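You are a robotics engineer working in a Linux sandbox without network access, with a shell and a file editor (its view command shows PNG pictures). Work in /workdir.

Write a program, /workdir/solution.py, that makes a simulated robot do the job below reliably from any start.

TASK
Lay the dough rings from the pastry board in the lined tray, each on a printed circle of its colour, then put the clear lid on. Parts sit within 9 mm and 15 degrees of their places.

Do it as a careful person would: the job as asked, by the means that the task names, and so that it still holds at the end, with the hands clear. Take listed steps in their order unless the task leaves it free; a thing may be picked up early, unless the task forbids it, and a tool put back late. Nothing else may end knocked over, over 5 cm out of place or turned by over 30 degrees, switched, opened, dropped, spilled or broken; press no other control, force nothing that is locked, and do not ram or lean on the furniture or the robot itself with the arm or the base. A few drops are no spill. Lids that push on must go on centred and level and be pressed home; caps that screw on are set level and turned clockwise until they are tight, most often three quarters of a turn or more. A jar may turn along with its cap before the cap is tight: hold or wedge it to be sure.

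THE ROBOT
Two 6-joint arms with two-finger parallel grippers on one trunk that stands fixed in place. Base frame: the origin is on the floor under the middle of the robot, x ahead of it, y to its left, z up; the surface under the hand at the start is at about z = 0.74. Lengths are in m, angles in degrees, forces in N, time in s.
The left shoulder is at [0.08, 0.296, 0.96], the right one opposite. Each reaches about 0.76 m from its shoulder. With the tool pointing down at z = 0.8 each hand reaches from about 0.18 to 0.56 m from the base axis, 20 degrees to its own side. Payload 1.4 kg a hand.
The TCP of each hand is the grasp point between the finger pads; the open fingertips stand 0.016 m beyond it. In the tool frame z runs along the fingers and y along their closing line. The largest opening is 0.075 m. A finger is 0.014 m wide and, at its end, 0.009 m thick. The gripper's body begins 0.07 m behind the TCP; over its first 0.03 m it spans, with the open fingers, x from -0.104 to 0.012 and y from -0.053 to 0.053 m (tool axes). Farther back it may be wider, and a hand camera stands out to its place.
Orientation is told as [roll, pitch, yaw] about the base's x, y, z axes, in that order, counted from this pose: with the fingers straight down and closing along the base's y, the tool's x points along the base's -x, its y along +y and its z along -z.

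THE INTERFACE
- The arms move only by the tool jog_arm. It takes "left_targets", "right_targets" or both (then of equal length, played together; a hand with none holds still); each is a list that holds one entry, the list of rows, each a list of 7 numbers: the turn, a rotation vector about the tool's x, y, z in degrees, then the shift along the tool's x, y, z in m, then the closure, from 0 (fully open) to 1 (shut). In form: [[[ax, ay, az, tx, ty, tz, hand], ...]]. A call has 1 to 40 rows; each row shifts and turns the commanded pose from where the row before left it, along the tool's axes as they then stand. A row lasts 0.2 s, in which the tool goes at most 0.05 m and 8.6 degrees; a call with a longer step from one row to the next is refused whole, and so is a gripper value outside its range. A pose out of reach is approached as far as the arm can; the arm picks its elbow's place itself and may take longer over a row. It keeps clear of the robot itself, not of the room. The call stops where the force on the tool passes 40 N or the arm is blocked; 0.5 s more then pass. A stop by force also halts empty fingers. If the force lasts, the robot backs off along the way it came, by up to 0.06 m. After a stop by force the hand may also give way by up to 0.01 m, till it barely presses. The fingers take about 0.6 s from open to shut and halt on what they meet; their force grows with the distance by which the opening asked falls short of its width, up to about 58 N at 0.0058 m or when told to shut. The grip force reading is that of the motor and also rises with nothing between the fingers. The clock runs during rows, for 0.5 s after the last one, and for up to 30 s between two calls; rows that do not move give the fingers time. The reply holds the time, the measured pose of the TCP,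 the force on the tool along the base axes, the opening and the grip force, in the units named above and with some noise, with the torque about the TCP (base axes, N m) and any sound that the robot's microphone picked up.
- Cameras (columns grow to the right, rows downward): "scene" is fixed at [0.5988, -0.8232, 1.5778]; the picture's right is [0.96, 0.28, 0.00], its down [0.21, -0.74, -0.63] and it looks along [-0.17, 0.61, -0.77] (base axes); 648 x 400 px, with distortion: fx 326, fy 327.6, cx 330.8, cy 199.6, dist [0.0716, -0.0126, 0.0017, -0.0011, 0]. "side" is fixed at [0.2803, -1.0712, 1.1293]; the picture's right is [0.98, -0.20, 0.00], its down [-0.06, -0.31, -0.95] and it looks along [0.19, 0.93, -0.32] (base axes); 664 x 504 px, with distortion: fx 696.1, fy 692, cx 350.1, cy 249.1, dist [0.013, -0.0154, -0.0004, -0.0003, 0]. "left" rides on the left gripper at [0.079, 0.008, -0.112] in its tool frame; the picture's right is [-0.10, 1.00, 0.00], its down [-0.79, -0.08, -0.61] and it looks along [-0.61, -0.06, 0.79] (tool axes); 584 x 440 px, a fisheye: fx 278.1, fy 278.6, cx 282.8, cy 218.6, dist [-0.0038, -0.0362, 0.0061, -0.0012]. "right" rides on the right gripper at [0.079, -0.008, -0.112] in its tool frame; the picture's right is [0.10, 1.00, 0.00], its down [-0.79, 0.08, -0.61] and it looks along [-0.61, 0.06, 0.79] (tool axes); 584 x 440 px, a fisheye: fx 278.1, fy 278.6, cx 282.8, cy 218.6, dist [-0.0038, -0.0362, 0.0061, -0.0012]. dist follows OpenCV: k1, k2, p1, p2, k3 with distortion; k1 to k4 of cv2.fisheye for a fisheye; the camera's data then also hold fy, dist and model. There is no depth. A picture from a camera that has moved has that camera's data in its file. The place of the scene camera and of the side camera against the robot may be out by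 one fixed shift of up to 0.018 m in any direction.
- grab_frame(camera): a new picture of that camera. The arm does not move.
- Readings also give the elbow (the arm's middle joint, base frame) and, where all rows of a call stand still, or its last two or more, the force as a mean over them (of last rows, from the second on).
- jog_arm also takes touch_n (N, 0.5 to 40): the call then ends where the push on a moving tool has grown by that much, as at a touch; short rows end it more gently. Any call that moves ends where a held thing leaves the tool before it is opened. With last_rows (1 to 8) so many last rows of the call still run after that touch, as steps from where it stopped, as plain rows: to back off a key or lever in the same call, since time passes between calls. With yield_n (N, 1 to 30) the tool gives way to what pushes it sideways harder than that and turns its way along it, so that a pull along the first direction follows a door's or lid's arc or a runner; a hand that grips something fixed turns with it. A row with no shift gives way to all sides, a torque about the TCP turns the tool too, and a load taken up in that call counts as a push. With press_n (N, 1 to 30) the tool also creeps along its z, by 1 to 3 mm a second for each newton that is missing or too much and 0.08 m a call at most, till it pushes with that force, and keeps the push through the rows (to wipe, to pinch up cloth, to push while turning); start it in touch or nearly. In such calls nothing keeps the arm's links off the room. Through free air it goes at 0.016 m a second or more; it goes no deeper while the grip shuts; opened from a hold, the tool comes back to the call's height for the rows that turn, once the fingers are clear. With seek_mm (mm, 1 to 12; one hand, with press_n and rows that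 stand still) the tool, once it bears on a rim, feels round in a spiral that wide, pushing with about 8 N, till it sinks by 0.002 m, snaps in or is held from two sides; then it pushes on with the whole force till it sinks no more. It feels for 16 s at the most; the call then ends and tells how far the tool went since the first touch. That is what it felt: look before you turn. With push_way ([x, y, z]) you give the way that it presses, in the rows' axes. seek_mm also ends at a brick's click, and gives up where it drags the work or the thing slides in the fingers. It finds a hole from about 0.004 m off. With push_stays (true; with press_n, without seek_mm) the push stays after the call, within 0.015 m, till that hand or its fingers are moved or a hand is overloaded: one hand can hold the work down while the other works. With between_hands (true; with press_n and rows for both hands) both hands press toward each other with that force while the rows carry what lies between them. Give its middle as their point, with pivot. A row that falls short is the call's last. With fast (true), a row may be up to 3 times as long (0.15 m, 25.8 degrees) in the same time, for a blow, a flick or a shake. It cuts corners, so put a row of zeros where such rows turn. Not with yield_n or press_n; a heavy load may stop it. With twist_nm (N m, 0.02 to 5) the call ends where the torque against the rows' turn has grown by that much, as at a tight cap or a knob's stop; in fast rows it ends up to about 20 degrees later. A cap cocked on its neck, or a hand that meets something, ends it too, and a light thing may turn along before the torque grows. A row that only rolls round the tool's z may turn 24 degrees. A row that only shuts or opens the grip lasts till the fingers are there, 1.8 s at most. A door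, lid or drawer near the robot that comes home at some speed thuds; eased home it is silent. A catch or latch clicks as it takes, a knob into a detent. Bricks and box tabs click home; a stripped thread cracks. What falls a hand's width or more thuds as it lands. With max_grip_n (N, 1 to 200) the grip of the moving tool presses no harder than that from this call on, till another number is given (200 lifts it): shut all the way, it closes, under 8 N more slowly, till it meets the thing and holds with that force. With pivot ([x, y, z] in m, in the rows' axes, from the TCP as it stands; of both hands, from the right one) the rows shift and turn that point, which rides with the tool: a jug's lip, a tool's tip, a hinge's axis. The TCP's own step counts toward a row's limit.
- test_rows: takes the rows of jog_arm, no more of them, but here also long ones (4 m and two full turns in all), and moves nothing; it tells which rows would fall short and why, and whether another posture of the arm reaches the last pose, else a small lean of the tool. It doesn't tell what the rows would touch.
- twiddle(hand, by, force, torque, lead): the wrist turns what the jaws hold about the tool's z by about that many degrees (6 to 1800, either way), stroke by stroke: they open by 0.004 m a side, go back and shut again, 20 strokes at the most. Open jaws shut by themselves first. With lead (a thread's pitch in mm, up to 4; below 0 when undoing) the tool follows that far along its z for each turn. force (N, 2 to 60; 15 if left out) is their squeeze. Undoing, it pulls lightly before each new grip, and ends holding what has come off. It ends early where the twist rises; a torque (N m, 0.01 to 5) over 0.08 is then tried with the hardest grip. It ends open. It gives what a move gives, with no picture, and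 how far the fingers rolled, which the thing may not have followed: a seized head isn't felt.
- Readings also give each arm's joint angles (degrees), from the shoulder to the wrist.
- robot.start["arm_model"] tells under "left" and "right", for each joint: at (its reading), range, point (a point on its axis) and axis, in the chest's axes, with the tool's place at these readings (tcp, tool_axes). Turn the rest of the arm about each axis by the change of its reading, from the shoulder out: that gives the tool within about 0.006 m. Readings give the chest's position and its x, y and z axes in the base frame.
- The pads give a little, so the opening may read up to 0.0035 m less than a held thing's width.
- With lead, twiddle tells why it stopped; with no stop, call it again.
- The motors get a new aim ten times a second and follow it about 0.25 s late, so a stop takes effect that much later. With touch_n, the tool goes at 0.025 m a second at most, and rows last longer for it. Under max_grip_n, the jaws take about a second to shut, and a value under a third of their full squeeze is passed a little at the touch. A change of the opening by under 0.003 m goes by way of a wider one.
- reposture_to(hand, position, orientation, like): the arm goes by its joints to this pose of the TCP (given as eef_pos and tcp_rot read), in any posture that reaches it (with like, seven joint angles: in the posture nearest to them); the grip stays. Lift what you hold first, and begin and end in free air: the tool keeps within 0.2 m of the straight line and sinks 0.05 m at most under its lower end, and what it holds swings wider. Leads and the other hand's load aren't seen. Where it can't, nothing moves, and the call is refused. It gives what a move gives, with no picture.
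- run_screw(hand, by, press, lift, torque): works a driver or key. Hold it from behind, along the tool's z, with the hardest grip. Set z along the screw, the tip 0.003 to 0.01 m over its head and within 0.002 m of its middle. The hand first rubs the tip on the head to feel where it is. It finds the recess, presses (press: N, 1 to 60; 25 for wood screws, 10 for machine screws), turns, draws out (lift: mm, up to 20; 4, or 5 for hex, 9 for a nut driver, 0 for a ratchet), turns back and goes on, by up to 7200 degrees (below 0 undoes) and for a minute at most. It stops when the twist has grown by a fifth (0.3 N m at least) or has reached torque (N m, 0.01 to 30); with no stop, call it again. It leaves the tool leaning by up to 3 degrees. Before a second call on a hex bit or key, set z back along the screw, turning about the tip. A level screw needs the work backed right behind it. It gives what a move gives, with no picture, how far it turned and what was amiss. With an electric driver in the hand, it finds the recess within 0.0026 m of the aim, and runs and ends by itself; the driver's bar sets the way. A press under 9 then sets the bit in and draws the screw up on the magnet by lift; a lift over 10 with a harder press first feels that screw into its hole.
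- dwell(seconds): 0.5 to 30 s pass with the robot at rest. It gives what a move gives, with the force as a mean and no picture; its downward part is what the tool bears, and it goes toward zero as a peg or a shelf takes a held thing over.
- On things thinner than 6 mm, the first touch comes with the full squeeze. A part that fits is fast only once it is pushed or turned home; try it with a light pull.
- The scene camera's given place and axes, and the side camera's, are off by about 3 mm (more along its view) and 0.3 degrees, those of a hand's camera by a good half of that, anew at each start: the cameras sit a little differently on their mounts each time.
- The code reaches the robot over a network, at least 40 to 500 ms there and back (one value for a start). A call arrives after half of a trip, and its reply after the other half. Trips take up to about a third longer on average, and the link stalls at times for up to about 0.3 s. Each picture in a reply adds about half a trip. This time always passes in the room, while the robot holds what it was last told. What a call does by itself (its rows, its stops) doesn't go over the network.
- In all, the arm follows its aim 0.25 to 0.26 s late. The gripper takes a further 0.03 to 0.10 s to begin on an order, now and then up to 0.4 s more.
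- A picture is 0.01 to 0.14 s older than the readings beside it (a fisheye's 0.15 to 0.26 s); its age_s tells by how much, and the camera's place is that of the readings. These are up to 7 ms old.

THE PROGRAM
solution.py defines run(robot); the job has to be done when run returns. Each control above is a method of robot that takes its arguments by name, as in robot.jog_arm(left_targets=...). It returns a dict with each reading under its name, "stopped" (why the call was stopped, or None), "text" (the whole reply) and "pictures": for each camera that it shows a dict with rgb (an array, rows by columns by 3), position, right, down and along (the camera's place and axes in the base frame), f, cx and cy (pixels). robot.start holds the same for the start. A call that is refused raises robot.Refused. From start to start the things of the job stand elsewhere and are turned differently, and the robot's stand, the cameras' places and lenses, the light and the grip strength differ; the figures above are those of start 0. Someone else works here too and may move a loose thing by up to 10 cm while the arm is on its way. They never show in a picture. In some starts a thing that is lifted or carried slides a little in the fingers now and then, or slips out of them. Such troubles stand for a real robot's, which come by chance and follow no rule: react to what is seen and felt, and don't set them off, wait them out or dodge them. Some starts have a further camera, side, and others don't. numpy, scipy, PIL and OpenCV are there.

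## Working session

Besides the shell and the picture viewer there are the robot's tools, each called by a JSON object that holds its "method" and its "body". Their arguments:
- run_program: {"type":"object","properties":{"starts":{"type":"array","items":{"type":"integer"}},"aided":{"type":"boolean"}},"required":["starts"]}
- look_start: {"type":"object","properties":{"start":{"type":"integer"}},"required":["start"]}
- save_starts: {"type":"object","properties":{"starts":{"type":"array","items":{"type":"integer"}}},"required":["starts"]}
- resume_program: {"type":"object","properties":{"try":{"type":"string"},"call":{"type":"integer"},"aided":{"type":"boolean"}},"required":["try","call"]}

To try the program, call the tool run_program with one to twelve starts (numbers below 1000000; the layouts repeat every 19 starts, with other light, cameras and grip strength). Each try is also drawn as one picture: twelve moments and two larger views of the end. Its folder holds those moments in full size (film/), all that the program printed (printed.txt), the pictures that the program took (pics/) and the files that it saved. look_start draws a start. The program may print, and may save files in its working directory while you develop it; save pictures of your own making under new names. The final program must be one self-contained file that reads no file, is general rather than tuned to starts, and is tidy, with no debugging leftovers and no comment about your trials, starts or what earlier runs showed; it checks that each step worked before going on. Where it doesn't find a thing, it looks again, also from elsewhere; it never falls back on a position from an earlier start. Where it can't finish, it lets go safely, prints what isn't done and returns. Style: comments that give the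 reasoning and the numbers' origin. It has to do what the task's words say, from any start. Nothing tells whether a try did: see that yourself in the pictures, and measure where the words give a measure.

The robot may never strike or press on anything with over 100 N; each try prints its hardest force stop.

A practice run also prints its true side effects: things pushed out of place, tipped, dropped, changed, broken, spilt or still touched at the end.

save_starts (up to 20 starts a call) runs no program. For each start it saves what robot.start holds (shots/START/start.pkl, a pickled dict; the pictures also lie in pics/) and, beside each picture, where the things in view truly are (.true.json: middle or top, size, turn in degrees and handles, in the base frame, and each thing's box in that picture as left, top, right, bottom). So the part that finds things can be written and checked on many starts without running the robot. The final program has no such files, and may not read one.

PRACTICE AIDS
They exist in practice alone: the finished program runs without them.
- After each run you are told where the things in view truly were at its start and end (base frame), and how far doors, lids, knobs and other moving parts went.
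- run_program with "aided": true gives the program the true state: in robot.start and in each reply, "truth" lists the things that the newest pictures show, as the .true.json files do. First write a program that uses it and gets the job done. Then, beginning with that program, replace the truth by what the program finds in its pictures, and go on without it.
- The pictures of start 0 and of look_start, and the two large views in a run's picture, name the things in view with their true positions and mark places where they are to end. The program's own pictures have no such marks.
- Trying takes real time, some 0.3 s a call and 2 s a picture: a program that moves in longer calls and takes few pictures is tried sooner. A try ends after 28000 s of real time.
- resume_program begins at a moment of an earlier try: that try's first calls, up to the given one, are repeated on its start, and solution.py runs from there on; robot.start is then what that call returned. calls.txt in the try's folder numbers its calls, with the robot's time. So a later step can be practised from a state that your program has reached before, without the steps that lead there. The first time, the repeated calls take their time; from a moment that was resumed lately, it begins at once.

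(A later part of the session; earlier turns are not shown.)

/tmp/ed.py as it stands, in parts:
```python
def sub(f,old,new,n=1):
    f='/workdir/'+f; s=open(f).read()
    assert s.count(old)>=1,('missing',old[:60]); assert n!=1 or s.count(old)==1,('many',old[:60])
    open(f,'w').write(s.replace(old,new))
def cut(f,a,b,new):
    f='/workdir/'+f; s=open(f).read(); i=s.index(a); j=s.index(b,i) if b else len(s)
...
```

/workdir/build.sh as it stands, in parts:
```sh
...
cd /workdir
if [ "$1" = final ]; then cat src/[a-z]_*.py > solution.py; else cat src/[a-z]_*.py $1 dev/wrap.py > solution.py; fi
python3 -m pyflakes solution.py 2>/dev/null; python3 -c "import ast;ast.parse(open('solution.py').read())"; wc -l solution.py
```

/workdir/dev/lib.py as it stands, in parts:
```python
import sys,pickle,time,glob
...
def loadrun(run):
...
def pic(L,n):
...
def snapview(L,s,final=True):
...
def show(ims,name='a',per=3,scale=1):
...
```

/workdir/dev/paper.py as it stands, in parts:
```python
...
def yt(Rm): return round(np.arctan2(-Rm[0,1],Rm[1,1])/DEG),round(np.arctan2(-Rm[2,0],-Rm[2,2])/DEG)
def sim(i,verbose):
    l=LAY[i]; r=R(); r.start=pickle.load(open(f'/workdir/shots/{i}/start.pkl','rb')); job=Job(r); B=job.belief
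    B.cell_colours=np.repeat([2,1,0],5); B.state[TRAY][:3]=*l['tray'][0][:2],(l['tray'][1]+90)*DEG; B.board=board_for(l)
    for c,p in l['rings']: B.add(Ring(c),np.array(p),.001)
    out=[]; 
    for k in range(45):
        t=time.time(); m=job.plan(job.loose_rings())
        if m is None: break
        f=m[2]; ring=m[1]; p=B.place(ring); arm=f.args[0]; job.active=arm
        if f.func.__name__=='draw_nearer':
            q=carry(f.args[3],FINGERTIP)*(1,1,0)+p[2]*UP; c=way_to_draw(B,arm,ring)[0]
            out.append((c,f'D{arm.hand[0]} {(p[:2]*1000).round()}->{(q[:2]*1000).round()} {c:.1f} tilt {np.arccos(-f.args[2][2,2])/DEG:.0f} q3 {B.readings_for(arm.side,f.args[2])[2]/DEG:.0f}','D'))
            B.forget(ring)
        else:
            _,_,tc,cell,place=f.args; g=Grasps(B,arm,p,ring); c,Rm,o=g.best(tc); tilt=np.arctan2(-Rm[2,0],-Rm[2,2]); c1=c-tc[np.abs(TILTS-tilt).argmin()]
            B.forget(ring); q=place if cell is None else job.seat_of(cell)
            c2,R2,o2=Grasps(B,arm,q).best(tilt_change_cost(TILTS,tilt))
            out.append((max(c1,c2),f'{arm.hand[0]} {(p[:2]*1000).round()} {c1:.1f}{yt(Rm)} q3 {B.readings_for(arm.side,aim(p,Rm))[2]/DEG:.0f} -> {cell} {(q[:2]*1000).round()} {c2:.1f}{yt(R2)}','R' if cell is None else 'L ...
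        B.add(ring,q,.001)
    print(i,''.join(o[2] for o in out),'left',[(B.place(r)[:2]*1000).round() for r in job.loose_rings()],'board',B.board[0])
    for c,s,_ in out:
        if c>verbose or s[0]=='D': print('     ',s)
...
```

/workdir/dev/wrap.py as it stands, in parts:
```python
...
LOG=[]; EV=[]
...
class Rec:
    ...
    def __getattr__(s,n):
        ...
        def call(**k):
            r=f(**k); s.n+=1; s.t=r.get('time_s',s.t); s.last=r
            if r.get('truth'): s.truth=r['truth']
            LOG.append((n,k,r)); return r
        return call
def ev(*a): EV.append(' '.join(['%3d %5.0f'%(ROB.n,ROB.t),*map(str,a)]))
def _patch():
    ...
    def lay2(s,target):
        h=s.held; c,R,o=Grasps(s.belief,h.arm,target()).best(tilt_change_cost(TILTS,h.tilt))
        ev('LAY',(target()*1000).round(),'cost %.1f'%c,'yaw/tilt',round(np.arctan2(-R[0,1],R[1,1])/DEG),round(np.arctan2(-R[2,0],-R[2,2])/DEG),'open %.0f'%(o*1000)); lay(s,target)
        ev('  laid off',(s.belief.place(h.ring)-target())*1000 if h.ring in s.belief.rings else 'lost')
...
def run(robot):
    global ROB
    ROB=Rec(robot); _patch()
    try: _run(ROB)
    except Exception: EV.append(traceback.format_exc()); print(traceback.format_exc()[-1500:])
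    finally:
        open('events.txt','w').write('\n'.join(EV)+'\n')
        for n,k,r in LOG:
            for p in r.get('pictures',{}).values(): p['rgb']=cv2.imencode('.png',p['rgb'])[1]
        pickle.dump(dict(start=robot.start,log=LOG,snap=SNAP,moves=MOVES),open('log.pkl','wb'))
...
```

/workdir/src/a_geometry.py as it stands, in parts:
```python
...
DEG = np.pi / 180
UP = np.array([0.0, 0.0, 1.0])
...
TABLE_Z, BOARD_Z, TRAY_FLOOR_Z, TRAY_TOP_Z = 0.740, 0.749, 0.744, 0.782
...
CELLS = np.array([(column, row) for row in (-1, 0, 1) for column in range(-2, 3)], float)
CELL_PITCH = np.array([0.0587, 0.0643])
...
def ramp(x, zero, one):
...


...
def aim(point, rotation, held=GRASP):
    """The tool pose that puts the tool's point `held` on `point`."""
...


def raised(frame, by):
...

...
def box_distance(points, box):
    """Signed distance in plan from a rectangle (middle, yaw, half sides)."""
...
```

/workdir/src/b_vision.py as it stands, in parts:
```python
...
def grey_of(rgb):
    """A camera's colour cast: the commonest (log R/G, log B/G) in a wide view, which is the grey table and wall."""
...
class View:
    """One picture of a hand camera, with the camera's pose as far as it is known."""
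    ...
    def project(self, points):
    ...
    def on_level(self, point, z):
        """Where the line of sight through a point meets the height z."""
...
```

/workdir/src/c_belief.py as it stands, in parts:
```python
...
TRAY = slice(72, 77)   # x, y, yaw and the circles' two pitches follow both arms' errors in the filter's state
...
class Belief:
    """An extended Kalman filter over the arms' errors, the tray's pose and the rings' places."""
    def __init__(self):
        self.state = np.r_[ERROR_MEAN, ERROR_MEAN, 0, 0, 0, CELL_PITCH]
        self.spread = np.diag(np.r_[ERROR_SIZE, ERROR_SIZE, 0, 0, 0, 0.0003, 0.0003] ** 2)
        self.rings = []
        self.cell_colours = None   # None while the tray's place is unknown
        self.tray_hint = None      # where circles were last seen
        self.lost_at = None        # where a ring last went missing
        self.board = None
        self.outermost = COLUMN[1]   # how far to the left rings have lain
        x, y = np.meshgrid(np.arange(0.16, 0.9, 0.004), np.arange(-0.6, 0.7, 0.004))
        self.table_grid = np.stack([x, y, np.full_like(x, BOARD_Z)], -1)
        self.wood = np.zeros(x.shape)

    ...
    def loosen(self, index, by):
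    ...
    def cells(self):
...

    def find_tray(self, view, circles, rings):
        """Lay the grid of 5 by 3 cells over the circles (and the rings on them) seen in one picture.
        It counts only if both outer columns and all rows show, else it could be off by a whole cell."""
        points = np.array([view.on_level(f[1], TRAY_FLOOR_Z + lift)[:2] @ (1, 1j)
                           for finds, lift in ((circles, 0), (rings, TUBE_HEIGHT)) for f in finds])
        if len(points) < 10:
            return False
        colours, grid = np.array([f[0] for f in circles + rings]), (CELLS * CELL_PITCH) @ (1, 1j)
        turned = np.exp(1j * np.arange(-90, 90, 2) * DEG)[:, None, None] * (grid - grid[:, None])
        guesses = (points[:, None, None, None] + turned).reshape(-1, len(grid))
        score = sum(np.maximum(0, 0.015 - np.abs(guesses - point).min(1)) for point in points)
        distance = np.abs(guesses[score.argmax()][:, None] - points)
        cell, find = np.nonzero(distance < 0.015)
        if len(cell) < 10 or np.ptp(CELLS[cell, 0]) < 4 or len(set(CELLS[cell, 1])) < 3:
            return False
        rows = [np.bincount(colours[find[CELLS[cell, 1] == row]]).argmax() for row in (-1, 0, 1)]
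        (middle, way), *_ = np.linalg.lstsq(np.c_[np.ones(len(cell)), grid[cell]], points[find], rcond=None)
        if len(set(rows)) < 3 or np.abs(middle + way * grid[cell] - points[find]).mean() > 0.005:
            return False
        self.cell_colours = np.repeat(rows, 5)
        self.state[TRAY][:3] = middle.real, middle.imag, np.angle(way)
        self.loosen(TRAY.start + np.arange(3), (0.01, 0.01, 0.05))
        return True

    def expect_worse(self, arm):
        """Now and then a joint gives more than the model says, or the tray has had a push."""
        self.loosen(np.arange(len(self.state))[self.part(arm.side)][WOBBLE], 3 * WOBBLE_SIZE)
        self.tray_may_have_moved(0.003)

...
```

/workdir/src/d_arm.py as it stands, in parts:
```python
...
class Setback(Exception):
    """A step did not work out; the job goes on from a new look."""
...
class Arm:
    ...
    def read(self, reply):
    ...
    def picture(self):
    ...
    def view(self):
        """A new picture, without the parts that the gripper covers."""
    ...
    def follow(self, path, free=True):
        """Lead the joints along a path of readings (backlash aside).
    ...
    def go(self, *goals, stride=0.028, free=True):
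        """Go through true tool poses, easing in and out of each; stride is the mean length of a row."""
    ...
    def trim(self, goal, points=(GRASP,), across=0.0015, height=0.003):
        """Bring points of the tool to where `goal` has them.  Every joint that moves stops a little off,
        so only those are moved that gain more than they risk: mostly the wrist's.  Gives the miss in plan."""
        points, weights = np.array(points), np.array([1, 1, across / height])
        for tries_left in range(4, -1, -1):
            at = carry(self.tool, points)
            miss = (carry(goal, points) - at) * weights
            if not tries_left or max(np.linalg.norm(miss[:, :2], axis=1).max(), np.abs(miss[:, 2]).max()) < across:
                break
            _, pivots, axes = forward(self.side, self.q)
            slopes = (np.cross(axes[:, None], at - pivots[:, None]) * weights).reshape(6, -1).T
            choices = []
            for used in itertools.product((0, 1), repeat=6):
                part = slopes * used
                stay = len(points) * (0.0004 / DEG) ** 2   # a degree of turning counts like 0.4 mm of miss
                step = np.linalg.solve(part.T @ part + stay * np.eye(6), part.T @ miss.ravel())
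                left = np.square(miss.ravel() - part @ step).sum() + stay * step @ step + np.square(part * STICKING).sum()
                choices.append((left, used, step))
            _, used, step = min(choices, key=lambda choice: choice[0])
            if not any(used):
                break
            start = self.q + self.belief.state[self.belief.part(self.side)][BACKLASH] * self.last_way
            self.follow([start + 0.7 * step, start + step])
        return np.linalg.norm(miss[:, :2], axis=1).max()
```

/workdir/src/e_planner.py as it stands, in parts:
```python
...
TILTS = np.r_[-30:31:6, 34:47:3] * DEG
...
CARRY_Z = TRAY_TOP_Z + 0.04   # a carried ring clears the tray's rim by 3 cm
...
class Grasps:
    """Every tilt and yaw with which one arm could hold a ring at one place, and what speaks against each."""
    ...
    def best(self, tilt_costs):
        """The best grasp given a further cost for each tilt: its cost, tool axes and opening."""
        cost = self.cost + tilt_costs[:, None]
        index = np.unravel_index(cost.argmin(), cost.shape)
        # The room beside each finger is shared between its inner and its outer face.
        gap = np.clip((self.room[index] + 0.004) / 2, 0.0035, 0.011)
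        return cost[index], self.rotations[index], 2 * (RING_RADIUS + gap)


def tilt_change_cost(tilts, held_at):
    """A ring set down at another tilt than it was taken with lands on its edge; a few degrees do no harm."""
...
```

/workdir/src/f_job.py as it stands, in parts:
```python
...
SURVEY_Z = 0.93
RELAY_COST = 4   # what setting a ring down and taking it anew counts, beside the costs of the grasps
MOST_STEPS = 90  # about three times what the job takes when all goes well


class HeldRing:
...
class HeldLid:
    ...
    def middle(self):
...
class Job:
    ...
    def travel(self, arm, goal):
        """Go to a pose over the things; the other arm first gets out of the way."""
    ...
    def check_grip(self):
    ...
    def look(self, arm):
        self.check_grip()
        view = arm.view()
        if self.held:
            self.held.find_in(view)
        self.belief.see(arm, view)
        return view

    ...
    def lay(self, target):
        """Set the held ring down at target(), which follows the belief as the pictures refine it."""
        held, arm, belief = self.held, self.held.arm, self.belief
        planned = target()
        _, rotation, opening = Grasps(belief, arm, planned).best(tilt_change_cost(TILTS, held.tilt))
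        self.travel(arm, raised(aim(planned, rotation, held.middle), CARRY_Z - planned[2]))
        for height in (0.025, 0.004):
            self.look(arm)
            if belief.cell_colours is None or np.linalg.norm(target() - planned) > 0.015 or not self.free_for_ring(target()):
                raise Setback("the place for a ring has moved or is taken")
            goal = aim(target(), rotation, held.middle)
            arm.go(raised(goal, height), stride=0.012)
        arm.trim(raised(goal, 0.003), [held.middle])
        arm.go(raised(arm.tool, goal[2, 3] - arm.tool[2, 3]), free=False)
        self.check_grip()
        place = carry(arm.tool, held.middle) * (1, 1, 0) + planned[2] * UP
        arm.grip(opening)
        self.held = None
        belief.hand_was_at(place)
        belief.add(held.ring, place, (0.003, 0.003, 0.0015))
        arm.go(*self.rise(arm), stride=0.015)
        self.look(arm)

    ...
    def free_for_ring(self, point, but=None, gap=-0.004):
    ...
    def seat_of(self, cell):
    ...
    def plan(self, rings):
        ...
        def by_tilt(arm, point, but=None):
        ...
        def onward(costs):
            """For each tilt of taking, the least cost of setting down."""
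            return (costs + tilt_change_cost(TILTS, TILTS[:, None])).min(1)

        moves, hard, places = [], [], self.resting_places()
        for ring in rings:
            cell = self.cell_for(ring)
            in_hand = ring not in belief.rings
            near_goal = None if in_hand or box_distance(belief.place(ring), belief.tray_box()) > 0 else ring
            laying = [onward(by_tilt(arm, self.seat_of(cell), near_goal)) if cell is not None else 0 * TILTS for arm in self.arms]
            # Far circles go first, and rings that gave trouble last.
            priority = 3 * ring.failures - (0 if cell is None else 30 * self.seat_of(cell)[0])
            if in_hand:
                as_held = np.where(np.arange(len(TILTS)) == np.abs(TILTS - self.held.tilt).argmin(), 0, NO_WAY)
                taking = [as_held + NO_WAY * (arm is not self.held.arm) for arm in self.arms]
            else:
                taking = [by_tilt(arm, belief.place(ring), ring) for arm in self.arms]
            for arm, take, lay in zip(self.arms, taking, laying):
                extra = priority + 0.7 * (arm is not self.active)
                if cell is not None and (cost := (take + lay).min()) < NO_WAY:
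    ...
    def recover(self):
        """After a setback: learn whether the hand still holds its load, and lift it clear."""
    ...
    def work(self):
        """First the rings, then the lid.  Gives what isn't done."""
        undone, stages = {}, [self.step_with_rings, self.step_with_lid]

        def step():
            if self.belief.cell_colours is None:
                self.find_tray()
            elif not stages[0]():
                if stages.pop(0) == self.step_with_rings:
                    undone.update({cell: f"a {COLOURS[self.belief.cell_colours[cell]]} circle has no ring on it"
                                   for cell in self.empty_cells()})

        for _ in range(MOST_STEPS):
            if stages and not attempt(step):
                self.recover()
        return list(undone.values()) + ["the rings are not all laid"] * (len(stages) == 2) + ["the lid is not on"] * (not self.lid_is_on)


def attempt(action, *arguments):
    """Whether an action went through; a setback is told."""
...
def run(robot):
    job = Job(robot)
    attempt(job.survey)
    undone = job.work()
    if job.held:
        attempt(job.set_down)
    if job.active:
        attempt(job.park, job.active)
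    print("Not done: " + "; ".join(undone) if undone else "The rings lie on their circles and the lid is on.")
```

```bash
cd /workdir && cat > dev/an6.py <<'E'
import re,sys,glob,numpy as np
np.set_printoptions(precision=1,suppress=True,linewidth=200,floatmode='fixed')
rows=[]
for f in sorted(glob.glob(f'/workdir/runs/{sys.argv[1]}_start*/events.txt')):
    cur=None
    for l in open(f):
        if ' LAY ' in l:
            m=re.search(r'cost (\S+) yaw/tilt (\S+) (\S+) open (\S+)',l); cur=dict(s=f.split('start')[1].split('/')[0],cost=float(m[1]),yaw=int(m[2]),tilt=int(m[3]),o=int(m[4])); rows.append(cur)
        if '  X ' in l:
            v=[np.array(x.split(),float) for x in re.findall(r'\[([^\]]*)\]',l)]; tag=l.split(' X ')[1].split()[0]
            cur[tag]=(v[0],v[1],int(re.search(r'tilt (\d+)',l)[1])); cur['cell']=int(re.search(r'cell (\d+)',l)[1])
for r in rows:
    if 'up' not in r or 'down' not in r: continue
    e=lambda t:r[t][1]-r[t][0]
    print(r['s'],'c%2d'%r['cell'],'%4.1f'%r['cost'],'%3d %2d'%(r['yaw'],r['tilt']),'m0',e('m0'),'4mm',e('4mm'),'down',e('down'),r['down'][2],'| true',r['down'][1],'open',(r['open'][1]-r['down'][1])[:2],'up',(r['up'][1]-r['open'][1])[:2],'| seen err',e('up')[:2])
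R=[r for r in rows if 'up' in r and 'down' in r]
for t in 'look','m0','4mm','down','up': E=np.array([r[t][1]-r[t][0] for r in R]); print(t,E.mean(0),E.std(0))
for a,b in (('down','open'),('open','up')): E=np.array([r[b][1]-r[a][1] for r in R]); print(a,b,E.mean(0),E.std(0))
E=np.array([r['up'][1] for r in R]); print('final',E.mean(0),E.std(0))
E
python3 dev/an6.py 011
```

```text
0 c 9  0.1  10 18 m0 [-0.9  0.5 -1.4] 4mm [-0.7 -0.7 -0.6] down [-1.2 -0.4 -0.2] 0 | true [-2.7 -1.6  0.2] open [0.0 0.0] up [0.0 0.0] | seen err [ 0.4 -0.8]
0 c 8  0.0  11 12 m0 [ 1.3  1.0 -0.3] 4mm [ 1.5 -0.1  0.0] down [ 0.8  0.0 -0.4] 0 | true [-0.7  0.1  0.2] open [0.0 0.0] up [0.0 0.0] | seen err [2.2 0.2]
0 c 7  0.8  13 34 m0 [-0.9  1.4 -0.1] 4mm [-0.7  0.3  0.8] down [-0.9 -2.5  0.7] 0 | true [-1.2 -0.7  0.2] open [1.2 0.7] up [0.0 0.0] | seen err [0.1 0.4]
0 c 6  0.0  16 12 m0 [ 0.4  1.5 -1.2] 4mm [0.9 1.1 0.3] down [0.2 0.5 0.3] 0 | true [-0.0  1.0  0.2] open [-0.3 -0.9] up [0.0 0.0] | seen err [2.2 0.2]
0 c 4  8.3  39 24 m0 [-0.4  0.8  0.6] 4mm [-0.4  0.1  0.4] down [-0.1  1.0  0.4] 0 | true [-1.5  0.3  0.2] open [0.0 0.0] up [0.0 0.0] | seen err [0.9 0.8]
0 c 3  5.2 -51 24 m0 [-0.2  1.9 -0.8] 4mm [0.0 0.9 0.1] down [ 0.7 -0.4  0.1] 1 | true [ 0.1 -1.0  0.2] open [-0.8  2.2] up [0.5 2.1] | seen err [1.0 3.1]
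0 c14  8.9  41 18 m0 [ 0.7  1.6 -1.1] 4mm [1.4 1.2 2.1] down [1.7 1.8 2.0] 1 | true [0.1 0.9 6.2] open [-1.5  1.3] up [0.0 0.0] | seen err [-0.9  1.2]
0 c13  4.6  49 37 m0 [-0.7 -0.3 -1.3] 4mm [-0.5 -0.7  0.7] down [0.5 0.4 1.1] 1 | true [-0.7  0.4  1.2] open [0.0 0.0] up [0.0 0.0] | seen err [0.0 0.2]
1 c 9  0.0  12 12 m0 [0.6 0.3 0.1] 4mm [ 0.8 -1.3  0.3] down [ 1.5 -1.6 -0.1] 0 | true [ 0.4 -1.1  0.2] open [0.0 0.0] up [0.0 0.0] | seen err [ 1.6 -0.2]
1 c 8  0.0  14 12 m0 [ 0.6  1.3 -1.7] 4mm [ 0.8  0.1 -1.4] down [ 0.0 -0.4 -1.1] 0 | true [-1.6  0.4  0.2] open [0.0 0.0] up [0.0 0.0] | seen err [1.5 0.5]
1 c 7  0.0  16 12 m0 [-0.4  1.9  0.5] 4mm [-0.2  0.2  0.6] down [-0.4 -1.6  1.2] 0 | true [-1.2 -0.7  1.2] open [0.0 0.0] up [0.0 0.0] | seen err [ 1.7 -0.2]
1 c 6  1.0   1 34 m0 [-2.2  1.8  0.0] 4mm [-1.8  0.2  1.6] down [-0.7 -0.4  1.0] 1 | true [-3.3 -0.9  0.2] open [0.0 0.0] up [0.0 0.0] | seen err [ 1.0 -0.3]
1 c 4  8.7  41 18 m0 [-2.5  0.5  1.9] 4mm [-2.6  0.3  1.4] down [-2.5 -0.4  0.9] 0 | true [-3.7  0.9  1.2] open [-0.8  2.1] up [0.0 0.0] | seen err [-0.6  2.1]
1 c 3  5.8 -49 24 m0 [ 0.3  1.6 -0.1] 4mm [0.5 0.6 0.4] down [-0.3  0.1  0.6] 0 | true [-1.3 -1.1  1.2] open [0.0 0.0] up [0.0 0.0] | seen err [ 1.0 -0.6]
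1 c 2  4.3  48 34 m0 [ 0.8 -1.0 -0.3] 4mm [ 1.0 -1.2  1.0] down [ 1.1 -1.5  1.5] 1 | true [ 0.8 -2.0  1.2] open [0.0 0.0] up [0.0 0.0] | seen err [ 4.5 -1.6]
1 c14  8.9 -41 24 m0 [ 2.5 -0.3 -2.2] 4mm [2.8 0.1 0.0] down [2.9 0.0 0.3] 1 | true [2.1 0.1 0.2] open [-0.2 -2.9] up [-0.2 -1.4] | seen err [-1.2  0.4]
3 c 9  0.2  10 24 m0 [ 0.6 -0.6 -0.4] 4mm [ 0.8 -1.1  0.6] down [ 1.0 -1.9  0.2] 1 | true [ 2.6 -0.5  1.2] open [0.0 0.0] up [0.0 0.1] | seen err [-0.2  0.0]
3 c 8  0.1  12 18 m0 [ 1.1 -1.2 -1.2] 4mm [ 1.3 -1.3 -0.1] down [ 0.3 -1.1  0.1] 0 | true [-2.8 -0.4  0.2] open [0.0 0.0] up [0.0 0.0] | seen err [1.2 0.0]
3 c10  0.0 -33 12 m0 [-3.2 -2.0 -0.8] 4mm [-3.0 -2.8  0.3] down [-3.1 -2.8 -0.1] 1 | true [-95.4 181.8   5.2] open [0.4 0.2] up [-0.2 -0.1] | seen err [-2.7 -3.1]
3 c 7  0.0  14 12 m0 [ 0.4 -0.6 -0.8] 4mm [ 0.8 -1.1  0.6] down [ 0.2 -2.2  0.6] 0 | true [-3.4 -1.1  0.2] open [0.0 0.0] up [0.0 0.0] | seen err [ 0.4 -0.4]
3 c 4  9.4  40 30 m0 [-0.9  0.7  0.4] 4mm [-0.9  1.2  0.6] down [0.1 2.6 0.9] 0 | true [0.0 0.4 0.2] open [-0.8  0.7] up [0.0 0.0] | seen err [1.7 1.9]
3 c 3  4.9  47 34 m0 [-0.3  0.3 -1.0] 4mm [-0.2  1.5  0.2] down [-0.3  2.2  0.1] 0 | true [-1.5  2.1  0.2] open [0.0 0.0] up [0.0 0.0] | seen err [1.8 2.4]
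3 c14  9.3  41 30 m0 [ 1.3 -0.8 -0.8] 4mm [1.8 0.8 2.6] down [1.1 1.9 2.4] 1 | true [1.5 1.0 2.2] open [ 0.8 -0.6] up [0.0 0.0] | seen err [2.0 0.6]
3 c13  4.6  48 24 m0 [ 0.2  0.3 -0.6] 4mm [ 0.2  0.3 -0.6] down [ 0.4  0.5 -0.7] 0 | true [ 1.3 -0.4  0.2] open [0.0 0.0] up [0.0 0.0] | seen err [-0.9  0.9]
5 c 9  0.6  11 30 m0 [ 1.2 -0.8 -0.2] 4mm [1.2 0.3 0.0] down [ 0.5 -0.2  0.1] 0 | true [ 0.6 -0.2  0.2] open [0.0 0.0] up [0.0 0.0] | seen err [-0.1 -0.3]
5 c 8  0.1  11 18 m0 [ 0.2 -0.5  0.5] 4mm [0.3 0.0 0.7] down [ 0.0 -0.7  1.0] 0 | true [-1.6  0.3  1.2] open [0.0 0.0] up [0.0 0.0] | seen err [1.3 0.1]
5 c 7  1.3  18 40 m0 [-0.9 -1.8  0.7] 4mm [-0.8 -2.0  1.5] down [-0.9 -2.3  1.5] 1 | true [-0.7 -1.9  3.2] open [-0.6 -1.9] up [0.0 0.0] | seen err [ 0.9 -1.5]
5 c 4  8.4 -38 34 m0 [-0.9 -0.3 -0.3] 4mm [-0.9  0.7  0.1] down [ 0.0  1.5 -0.5] 0 | true [1.2 2.4 0.2] open [-0.8 -0.6] up [0.0 0.0] | seen err [-0.8  1.1]
5 c 3  4.2  52 24 m0 [ 0.5  0.6 -0.3] 4mm [0.6 1.0 0.3] down [0.1 1.2 0.5] 1 | true [0.4 1.5 0.2] open [0.0 0.0] up [0.0 0.0] | seen err [2.5 2.0]
5 c 2  5.1  53 34 m0 [ 0.7 -1.6 -0.2] 4mm [ 0.8 -0.4  0.3] down [ 1.3 -0.2  0.4] 1 | true [-0.7 -0.3  0.2] open [0.0 0.0] up [0.0 0.0] | seen err [ 2.6 -0.2]
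5 c14  9.4  41 34 m0 [ 0.0  0.3 -0.5] 4mm [0.2 0.5 1.0] down [1.2 2.6 1.3] 1 | true [0.4 0.5 2.2] open [0.6 0.8] up [0.0 0.0] | seen err [2.0 1.6]
5 c13  4.7  54 37 m0 [-0.9  1.3 -0.5] 4mm [-0.9  2.0 -0.3] down [-0.4  2.3 -0.7] 0 | true [-2.2  2.6  0.2] open [-0.1  0.0] up [0.1 0.0] | seen err [-1.6  1.9]
8 c 9  0.1  11 18 m0 [-0.6  1.0  0.2] 4mm [-0.5  0.3  0.2] down [0.3 0.6 0.5] 0 | true [ 0.6 -0.1  1.2] open [0.0 0.0] up [0.0 0.0] | seen err [ 0.7 -0.3]
8 c 8  0.1  12 18 m0 [1.5 0.1 0.2] 4mm [ 1.5 -0.2 -0.1] down [ 1.0 -0.8 -0.2] 0 | true [0.5 0.9 0.2] open [-0.2 -1.0] up [0.0 0.0] | seen err [ 0.0 -0.7]
8 c 7  1.3  14 40 m0 [-1.0 -0.3  0.3] 4mm [-0.9 -0.7  1.0] down [-0.6 -0.1  1.0] 1 | true [-1.2 -0.7  1.2] open [0.0 0.0] up [0.0 0.0] | seen err [ 0.1 -1.0]
8 c 4  8.7  40 18 m0 [-1.7  0.0  0.4] 4mm [-1.9  0.0 -0.3] down [-1.5 -0.7 -0.2] 0 | true [-2.3  1.0  0.2] open [-0.8  0.6] up [0.0 0.0] | seen err [0.0 1.7]
8 c14  9.2  41 24 m0 [ 0.5 -0.9 -2.4] 4mm [ 0.7  1.0 -0.5] down [ 1.3  1.7 -0.4] 0 | true [-0.6  1.5  0.2] open [0.7 0.7] up [0.0 0.0] | seen err [0.6 1.1]
8 c13  4.6  50 37 m0 [ 0.3 -0.2 -1.0] 4mm [ 0.4 -0.6  0.1] down [0.9 0.1 0.5] 0 | true [-0.0 -0.4  1.2] open [0.0 0.0] up [0.0 0.0] | seen err [0.9 0.0]
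8 c12  5.2 -50 24 m0 [ 1.1  0.5 -2.4] 4mm [ 1.5 -1.1 -0.8] down [ 2.3 -1.5 -1.0] 1 | true [ 1.0 -0.8  0.2] open [0.0 0.0] up [0.0 0.0] | seen err [-1.9  1.8]
8 c11  3.0 -52 24 m0 [ 3.0 -0.3 -2.8] 4mm [ 3.0 -0.3 -2.8] down [ 1.9 -1.7 -2.7] 1 | true [ 0.8 -1.1  0.2] open [0.0 0.0] up [0.0 0.1] | seen err [-2.4  1.4]
9 c 9  0.1   9 18 m0 [-1.1 -1.1  0.8] 4mm [-1.2 -0.7  0.4] down [-0.1  2.3  1.7] 1 | true [-1.2  1.2  1.2] open [0.0 0.0] up [0.0 0.0] | seen err [1.7 0.9]
9 c 8  1.3  10 40 m0 [-1.6 -0.9 -0.7] 4mm [-1.4 -1.0  0.9] down [-1.7  0.0  0.9] 1 | true [-1.0 -1.9  1.2] open [0.0 0.1] up [ 0.0 -0.1] | seen err [-0.2 -0.5]
9 c 7  2.0  24 46 m0 [ 0.2  0.0 -0.3] 4mm [0.2 0.2 0.1] down [0.0 1.0 0.1] 1 | true [-0.4 -0.9  0.2] open [0.0 0.0] up [0.0 0.0] | seen err [-1.0 -0.2]
9 c14  8.2  39 24 m0 [ 1.4 -1.2  0.2] 4mm [1.5 0.4 0.9] down [ 1.5  0.9 -0.2] 0 | true [0.9 0.2 1.2] open [-1.3 -0.3] up [0.0 0.0] | seen err [ 0.3 -1.7]
9 c13  4.5  47 37 m0 [-0.5 -0.5 -0.1] 4mm [-0.2 -0.1  2.3] down [0.1 0.8 2.7] 1 | true [-1.3  0.9  2.2] open [0.0 0.0] up [0.0 0.0] | seen err [-0.1 -0.1]
9 c 4  7.8  38 30 m0 [-1.2 -1.2 -0.1] 4mm [-1.2 -1.5 -0.2] down [-1.3 -2.4 -0.4] 0 | true [-0.1 -0.9  0.2] open [-0.8  0.6] up [0.0 0.0] | seen err [-0.7  0.0]
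9 c12  3.3 -53 34 m0 [ 1.3 -2.6 -0.6] 4mm [ 1.5 -1.4  0.8] down [ 2.3 -1.8  0.9] 1 | true [1.7 0.1 1.2] open [0.0 0.0] up [0.0 0.0] | seen err [-1.8  2.8]
9 c11  3.4 -51 30 m0 [ 3.1 -2.1 -0.7] 4mm [ 3.4 -1.0  0.4] down [ 2.3 -2.1 -0.3] 1 | true [ 2.3 -0.8  0.2] open [0.0 0.0] up [0.0 0.0] | seen err [-1.2  2.9]
look [ 0.2 -0.2  0.3] [1.2 0.8 1.0]
m0 [ 0.1 -0.0 -0.5] [1.3 1.1 0.9]
4mm [ 0.2 -0.1  0.4] [1.3 1.0 0.9]
down [ 0.3 -0.1  0.4] [1.2 1.5 0.9]
up [0.4 0.4 0.2] [1.4 1.3 0.3]
down open [-0.1  0.0 -0.6] [0.5 0.8 1.1]
open up [0.0 0.0 0.0] [0.1 0.4 0.0]
final [-2.5  3.8  0.3] [13.6 26.0  0.7]
```

```bash
cd /workdir && python3 - <<'E'
exec(open('/tmp/ed.py').read())
cut('src/f_job.py','        _, rotation, opening = Grasps(belief, arm, planned).best(tilt_change_cost','        self.check_grip()\n        place = carry','''        # The tray's walls slope, so beside them the fingers have more room if they let go a little higher.
        ways = [(*Grasps(belief, arm, planned + fall * UP).best(tilt_change_cost(TILTS, held.tilt)), fall) for fall in FALLS]
        _, rotation, opening, fall = min(ways, key=lambda way: way[0] + ((way[3] - FALLS[0]) / 0.004) ** 2)
        self.travel(arm, raised(aim(planned, rotation, held.middle), CARRY_Z - planned[2]))
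        for height in (0.025, fall + 0.001):
            self.look(arm)
            if belief.cell_colours is None or np.linalg.norm(target() - planned) > 0.015 or not self.free_for_ring(target()):
                raise Setback("the place for a ring has moved or is taken")
            goal = aim(target(), rotation, held.middle)
            arm.go(raised(goal, height), stride=0.012)
        arm.trim(raised(goal, fall), [held.middle])
''')
sub('src/f_job.py','RELAY_COST = 4 ','FALLS = 0.003, 0.006, 0.009, 0.012   # heights from which a ring may be let go\nRELAY_COST = 4 ')
sub('src/f_job.py','onward(by_tilt(arm, self.seat_of(cell), near_goal))','onward(by_tilt(arm, self.seat_of(cell) + FALLS[1] * UP, near_goal))')
sub('src/f_job.py','30 * self.seat_of(cell)[0]','60 * self.seat_of(cell)[0]')
sub('src/e_planner.py','/ 2, 0.0035, 0.011)','/ 2, 0.003, 0.011)')
sub('src/d_arm.py','''            self.follow([start + 0.7 * step, start + step])
''','''            # A joint that needs a third try is more likely held by something than by its friction.
            self.follow([start + 0.7 * step, start + step], free=tries_left > 2)
''')
cut('src/c_belief.py','    def find_tray','    def expect_worse','''    def find_tray(self, view, circles, rings):
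        """Lay the grid of 5 by 3 cells over the circles (and the rings on them) seen in one picture.
        It counts only if no grid fits nearly as well that is off by a cell or has other colours in its rows."""
        rings = [f for f in rings if not self.board or box_distance(view.on_level(f[1], BOARD_Z), self.board) > 0]
        points = np.array([view.on_level(f[1], TRAY_FLOOR_Z + lift)[:2] @ (1, 1j)
                           for finds, lift in ((circles, 0), (rings, TUBE_HEIGHT)) for f in finds])
        if len(points) < 7:
            return False
        colours, grid = np.array([f[0] for f in circles + rings]), (CELLS * CELL_PITCH) @ (1, 1j)
        turned = np.exp(1j * (self.state[TRAY][2] + np.arange(-90, 90, 2) * DEG))[:, None, None] * (grid - grid[:, None])
        guesses = (points[:, None, None, None] + turned).reshape(-1, 3, 5)
        in_row = np.array([ramp(np.abs(guesses - point).min(2), 0.02, 0.003) for point in points])
        scores = np.array([in_row[np.arange(len(points)), :, np.argsort(order)[colours]].sum(0) for order in self.row_orders])
        order, best = np.unravel_index(scores.argmax(), scores.shape)
        score = scores[order, best]
        scores[order, np.abs(guesses - guesses[best]).max((1, 2)) < 0.04] = 0
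        if score < max(6, scores.max() + 1.3):
            return False
        self.row_orders = [self.row_orders[order]]
        self.cell_colours = np.repeat(self.row_orders[0], 5)
        cell, find = np.nonzero(np.abs(guesses[best].reshape(-1, 1) - points) < 0.015)
        weights = np.where(find < len(circles), 1, 0.2)   # a ring may lie off its circle
        (middle, way), *_ = np.linalg.lstsq(np.c_[weights, weights * grid[cell]], weights * points[find], rcond=None)
        self.state[TRAY][:3] = middle.real, middle.imag, np.angle(way)
        self.loosen(TRAY.start + np.arange(3), (0.01, 0.01, 0.05))
        return True

''')
sub('src/c_belief.py','''        self.tray_hint = None ''','''        self.row_orders = list(itertools.permutations(range(3)))   # the orders that the rows' colours may have
        self.tray_hint = None ''')
cut('src/f_job.py','        for _ in range(MOST_STEPS):','        return list(undone','''        setbacks = 0
        for _ in range(MOST_STEPS):
            if stages and setbacks < MOST_SETBACKS:
                setbacks = 0 if attempt(step) else setbacks + 1
                if setbacks:
                    self.recover()
''')
sub('src/f_job.py','''MOST_STEPS = 90  # about three times what the job takes when all goes well
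''','''MOST_STEPS = 90  # about three times what the job takes when all goes well
MOST_SETBACKS = 8  # in a row
''')
sub('src/f_job.py','''    if job.active:
        attempt(job.park, job.active)
''','''    for _ in range(3):   # the hand must end clear, even if its way up is stopped once or twice
        if not job.active or attempt(job.park, job.active):
            break
''')
sub('dev/wrap.py','''            LOG.append((n,k,r)); return r''','''            LOG.append((n,k,r))
            if s.t>1900: raise SystemExit('time cap')
            return r''')
sub('dev/wrap.py',"    except Exception: EV","    except SystemExit as e: print('dev stop:',e)\n    except Exception: EV")
sub('dev/wrap.py','''h=s.held; c,R,o=Grasps(s.belief,h.arm,target()).best(tilt_change_cost(TILTS,h.tilt))
        ev('LAY',(target()*1000).round(),''','''h=s.held; c,R,o,fl=min([(*Grasps(s.belief,h.arm,target()+f*UP).best(tilt_change_cost(TILTS,h.tilt)),f) for f in FALLS],key=lambda w:w[0]+((w[3]-FALLS[0])/.004)**2)
        ev('LAY',(target()*1000).round(),fl,''')
sub('dev/paper.py','c2,R2,o2=Grasps(B,arm,q).best(tilt_change_cost(TILTS,tilt))','c2,R2,o2,fl=min([(*Grasps(B,arm,q+f*UP).best(tilt_change_cost(TILTS,tilt)),f) for f in FALLS],key=lambda w:w[0]+((w[3]-FALLS[0])/.004)**2)')
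sub('dev/paper.py',"{c2:.1f}{yt(R2)}'","{c2:.1f}{yt(R2)} {fl}'")
E
./build.sh; cd dev; export OMP_NUM_THREADS=1
cat > t3.py <<'E'
from lib import *
# find_tray on recorded pictures: first find (all orders) and re-find (known order)
for run in sys.argv[1:]:
    L=loadrun(run); out=''; errs=[]
    S=L['snap']
    for s in S[::max(1,len(S)//45)]:
        v=snapview(L,s); v=View(pic(L,s['n']),s['grey'],s['cam']); v.clear=np.unpackbits(s['clear'])[:v.clear.size].reshape(v.clear.shape).astype(np.float32)
        rings=v.rings([]); circles=v.circles(rings); o=''
        for known in (0,1):
            B=Belief(); B.board=s['board']
            if known: B.row_orders=[(2,1,0)]
            ok=B.find_tray(v,circles,rings)
            if ok:
                e=np.linalg.norm(B.cells()-s['cells'],axis=1).max(); o+='%d'%round(e*1000) if s['cells'][:,0].mean()>0.1 else '?'; o+='' if tuple(B.cell_colours[::5])==(2,1,0) else '!'
            else: o+='.'
            o+='/' if not known else ' '
        out+=o
    print(run,out)
E
(timeout 550 python3 t3.py 010_start50 > /tmp/p1.txt &  timeout 550 python3 t3.py 010_start45 > /tmp/p2.txt; wait); cat /tmp/p1.txt /tmp/p2.txt
```

```text
1773 solution.py
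010_start50 ./. ./. ./. ./. ./. ./. ./. ./. ./. ./. ./. ./. ./. ./. ./. ./. ./. 8/8 ./. ./. ./. ./. ./. ./. ./. ./. ./. ./. ./. ./. ./. ./. ./. ./. ./. ./. ./. ./. ./. ./. ./. ./. ./. ./. ./. ./. ./. ./. 
010_start45 ./. ./. ./. ./. ./. ./. ./. ./. ./. ./. ./. ./. ./. ./. ./. ./. ./. ./. ./. ./. ./. ./. ./. ./. ./. ./. ./. ./. ./. ./. ./. ./. ./. ./. ./. ./. ./. ./. ./. ./. ./. ./. ./. ./. ./. ./. ./. ./. ./. ./. ./. 
```

```bash
cd /workdir/dev; export OMP_NUM_THREADS=1
cat > t4.py <<'E'
from lib import *
import inspect
src=open('/workdir/src/c_belief.py').read(); i=src.index('    def find_tray'); j=src.index('    def expect_worse')
import textwrap; exec(textwrap.dedent(src[i:j]).replace("    if score < max","    print('   score %.1f rival %.1f'%(score,scores.max()),end='')\n    if score < max")); Belief.find_tray=find_tray
L=loadrun(sys.argv[1]); S=L['snap']
for s in S[int(sys.argv[2]):int(sys.argv[3])]:
    v=View(pic(L,s['n']),s['grey'],s['cam']); v.clear=np.unpackbits(s['clear'])[:v.clear.size].reshape(v.clear.shape).astype(np.float32)
    rings=v.rings([]); circles=v.circles(rings); print(s['n'],s['hand'][0],s['cam'][:3,3],len(rings),len(circles),end='')
    B=Belief(); B.board=s['board']; print(' ',B.find_tray(v,circles,rings))
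E
python3 t4.py 010_start45 0 13; grep -n "SETBACK the tray\|SURVEY" ../runs/010_start50/events.txt | head -3;  grep -c " see " ../runs/010_start50/events.txt
```

```text
5 r [ 0.24 -0.21  1.05] 8 7   score 6.9 rival 6.9  False
7 r [ 0.33 -0.3   1.04] 9 9   score 8.6 rival 8.6  False
9 r [ 0.4  -0.17  1.02] 5 11   score 10.5 rival 10.5  False
11 r [ 0.28 -0.04  1.02] 12 12   score 12.0 rival 11.0  False
13 r [ 0.24 -0.08  1.04] 9 8   score 8.0 rival 8.0  False
18 l [0.27 0.11 1.04] 9 6   score 6.0 rival 6.0  False
20 l [0.19 0.14 1.05] 10 0  False
22 l [0.25 0.3  1.06] 7 0  False
24 l [0.35 0.31 1.04] 10 0  False
26 l [0.46 0.26 1.02] 7 4  False
28 l [0.4  0.09 1.01] 6 14   score 14.0 rival 12.0  True
31 r [ 0.38 -0.06  0.9 ] 6 4  False
33 r [ 0.38 -0.07  0.86] 2 2  False
1:  0     0 SURVEY
485:661  1232 SURVEY
498:684  1281 SETBACK the tray was not found
615
```

```bash
cd /workdir/dev; export OMP_NUM_THREADS=1
cat > t5.py <<'E'
from lib import *
L=loadrun(sys.argv[1]); S=L['snap']; ims=[]
for n in map(int,sys.argv[2:]):
    s=min(S,key=lambda s:abs(s['n']-n))
    p=pic(L,s['n']); v=View(p,s['grey'],s['cam']); v.clear=np.unpackbits(s['clear'])[:v.clear.size].reshape(v.clear.shape).astype(np.float32)
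    rings=v.rings([]); circles=v.circles(rings); im=p['rgb'].copy(); im[v.clear<.5]=im[v.clear<.5]//2+(40,0,40)
    for fs,col in ((rings,(255,0,0)),(circles,(0,0,255))):
        for f in fs: cv2.putText(im,str(f[0]),tuple(map(int,v.project(f[1])+(-4,4))),0,.45,col,2)
    cv2.putText(im,str(s['n']),(5,20),0,.7,(255,255,0),2); ims.append(im)
show(ims,per=3)
E
sed -n 478,484p ../runs/010_start50/events.txt | cut -c1-150;  python3 t5.py 010_start50 650 653 655 657 659 661
```

```text
649  1212   laid off [8.  2.4 0. ]
651  1215   see r (6, 11) 15 - [ 1.8 -0.8  2.5] +1[ 613. -228.  752.] ~1[11.7  2.4  0.7] ~2[15.3  1.5  0.7] ~2[3.2 0.2 0. ] ~1[14.9  0.8 -5.1] ~2[ 1.4
653  1218   see r (8, 9) 15 - [-0.4  0.1 -0.5]
655  1221   see r (10, 10) 15 - [ 1.  -1.5  0.3] ~2[ 17.9  -3.6 -18.3]
657  1225   see r (10, 12) 15 - [-0.9 -0.8 -0.2] ~2[ 2.3  3.2 -3.9] ~0[ 8.7  5.2 -0.1]
659  1228   see r (9, 10) 15 - [-0.4  1.3  0.3]
661  1232   see r (10, 12) 15 - [ 0.7 -0.5  0.4] ~0[-11.7 -19.4  24.4]
```

View /workdir/view/a.png

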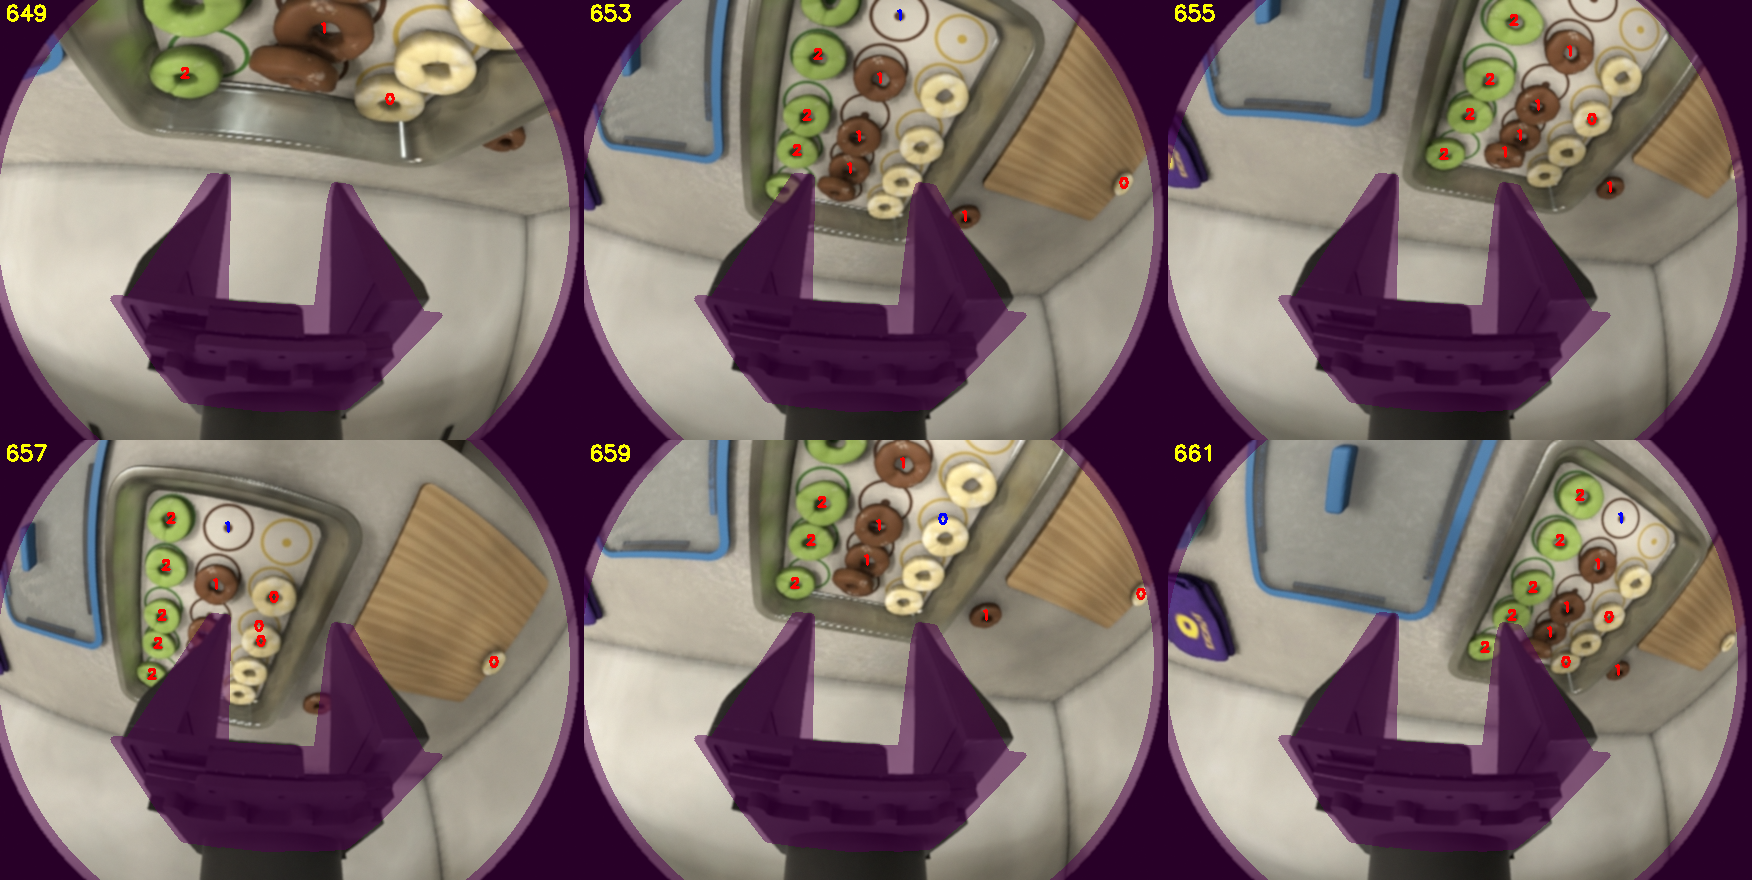

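```bash
cd /workdir/dev; export OMP_NUM_THREADS=1
cat > t6.py <<'E'
from lib import *
L=loadrun(sys.argv[1]); S=L['snap']; ims=[]
for n in map(int,sys.argv[2:]):
    s=min(S,key=lambda s:abs(s['n']-n))
    p=pic(L,s['n']); v=View(p,s['grey'],s['cam']); print(s['grey'],grey_of(p['rgb']))
    g=v.rgb[...,1]; red=np.log(v.rgb[...,0]/g)-v.grey[0]; blue=np.log(v.rgb[...,2]/g)-v.grey[1]
    c=lambda a:np.repeat(np.clip(a*255,0,255).astype(np.uint8)[...,None],3,2)
    sl=np.s_[0:230,170:450]
    ims+=[p['rgb'][sl],c(v.dough[0])[sl],c(.5+red*3)[sl],c(.75+blue*2.5)[sl]]
    for u,w in ((360,82),(345,95),(378,40),(330,120),(480,120),(100,250)): print((u,w),p['rgb'][w,u],'%.2f %.2f'%(red[w,u],blue[w,u]))
show(ims,per=4,scale=1.5)
E
python3 t6.py 010_start50 653
```

```text
[ 0.04 -0.09] [ 0.04 -0.09]
(360, 82) [230 218 177] 0.01 -0.11
(345, 95) [216 198 142] 0.05 -0.23
(378, 40) [192 163  75] 0.13 -0.65
(330, 120) [166 158 143] 0.01 -0.00
(480, 120) [152 126  88] 0.15 -0.26
(100, 250) [141 134 121] 0.01 -0.01
```

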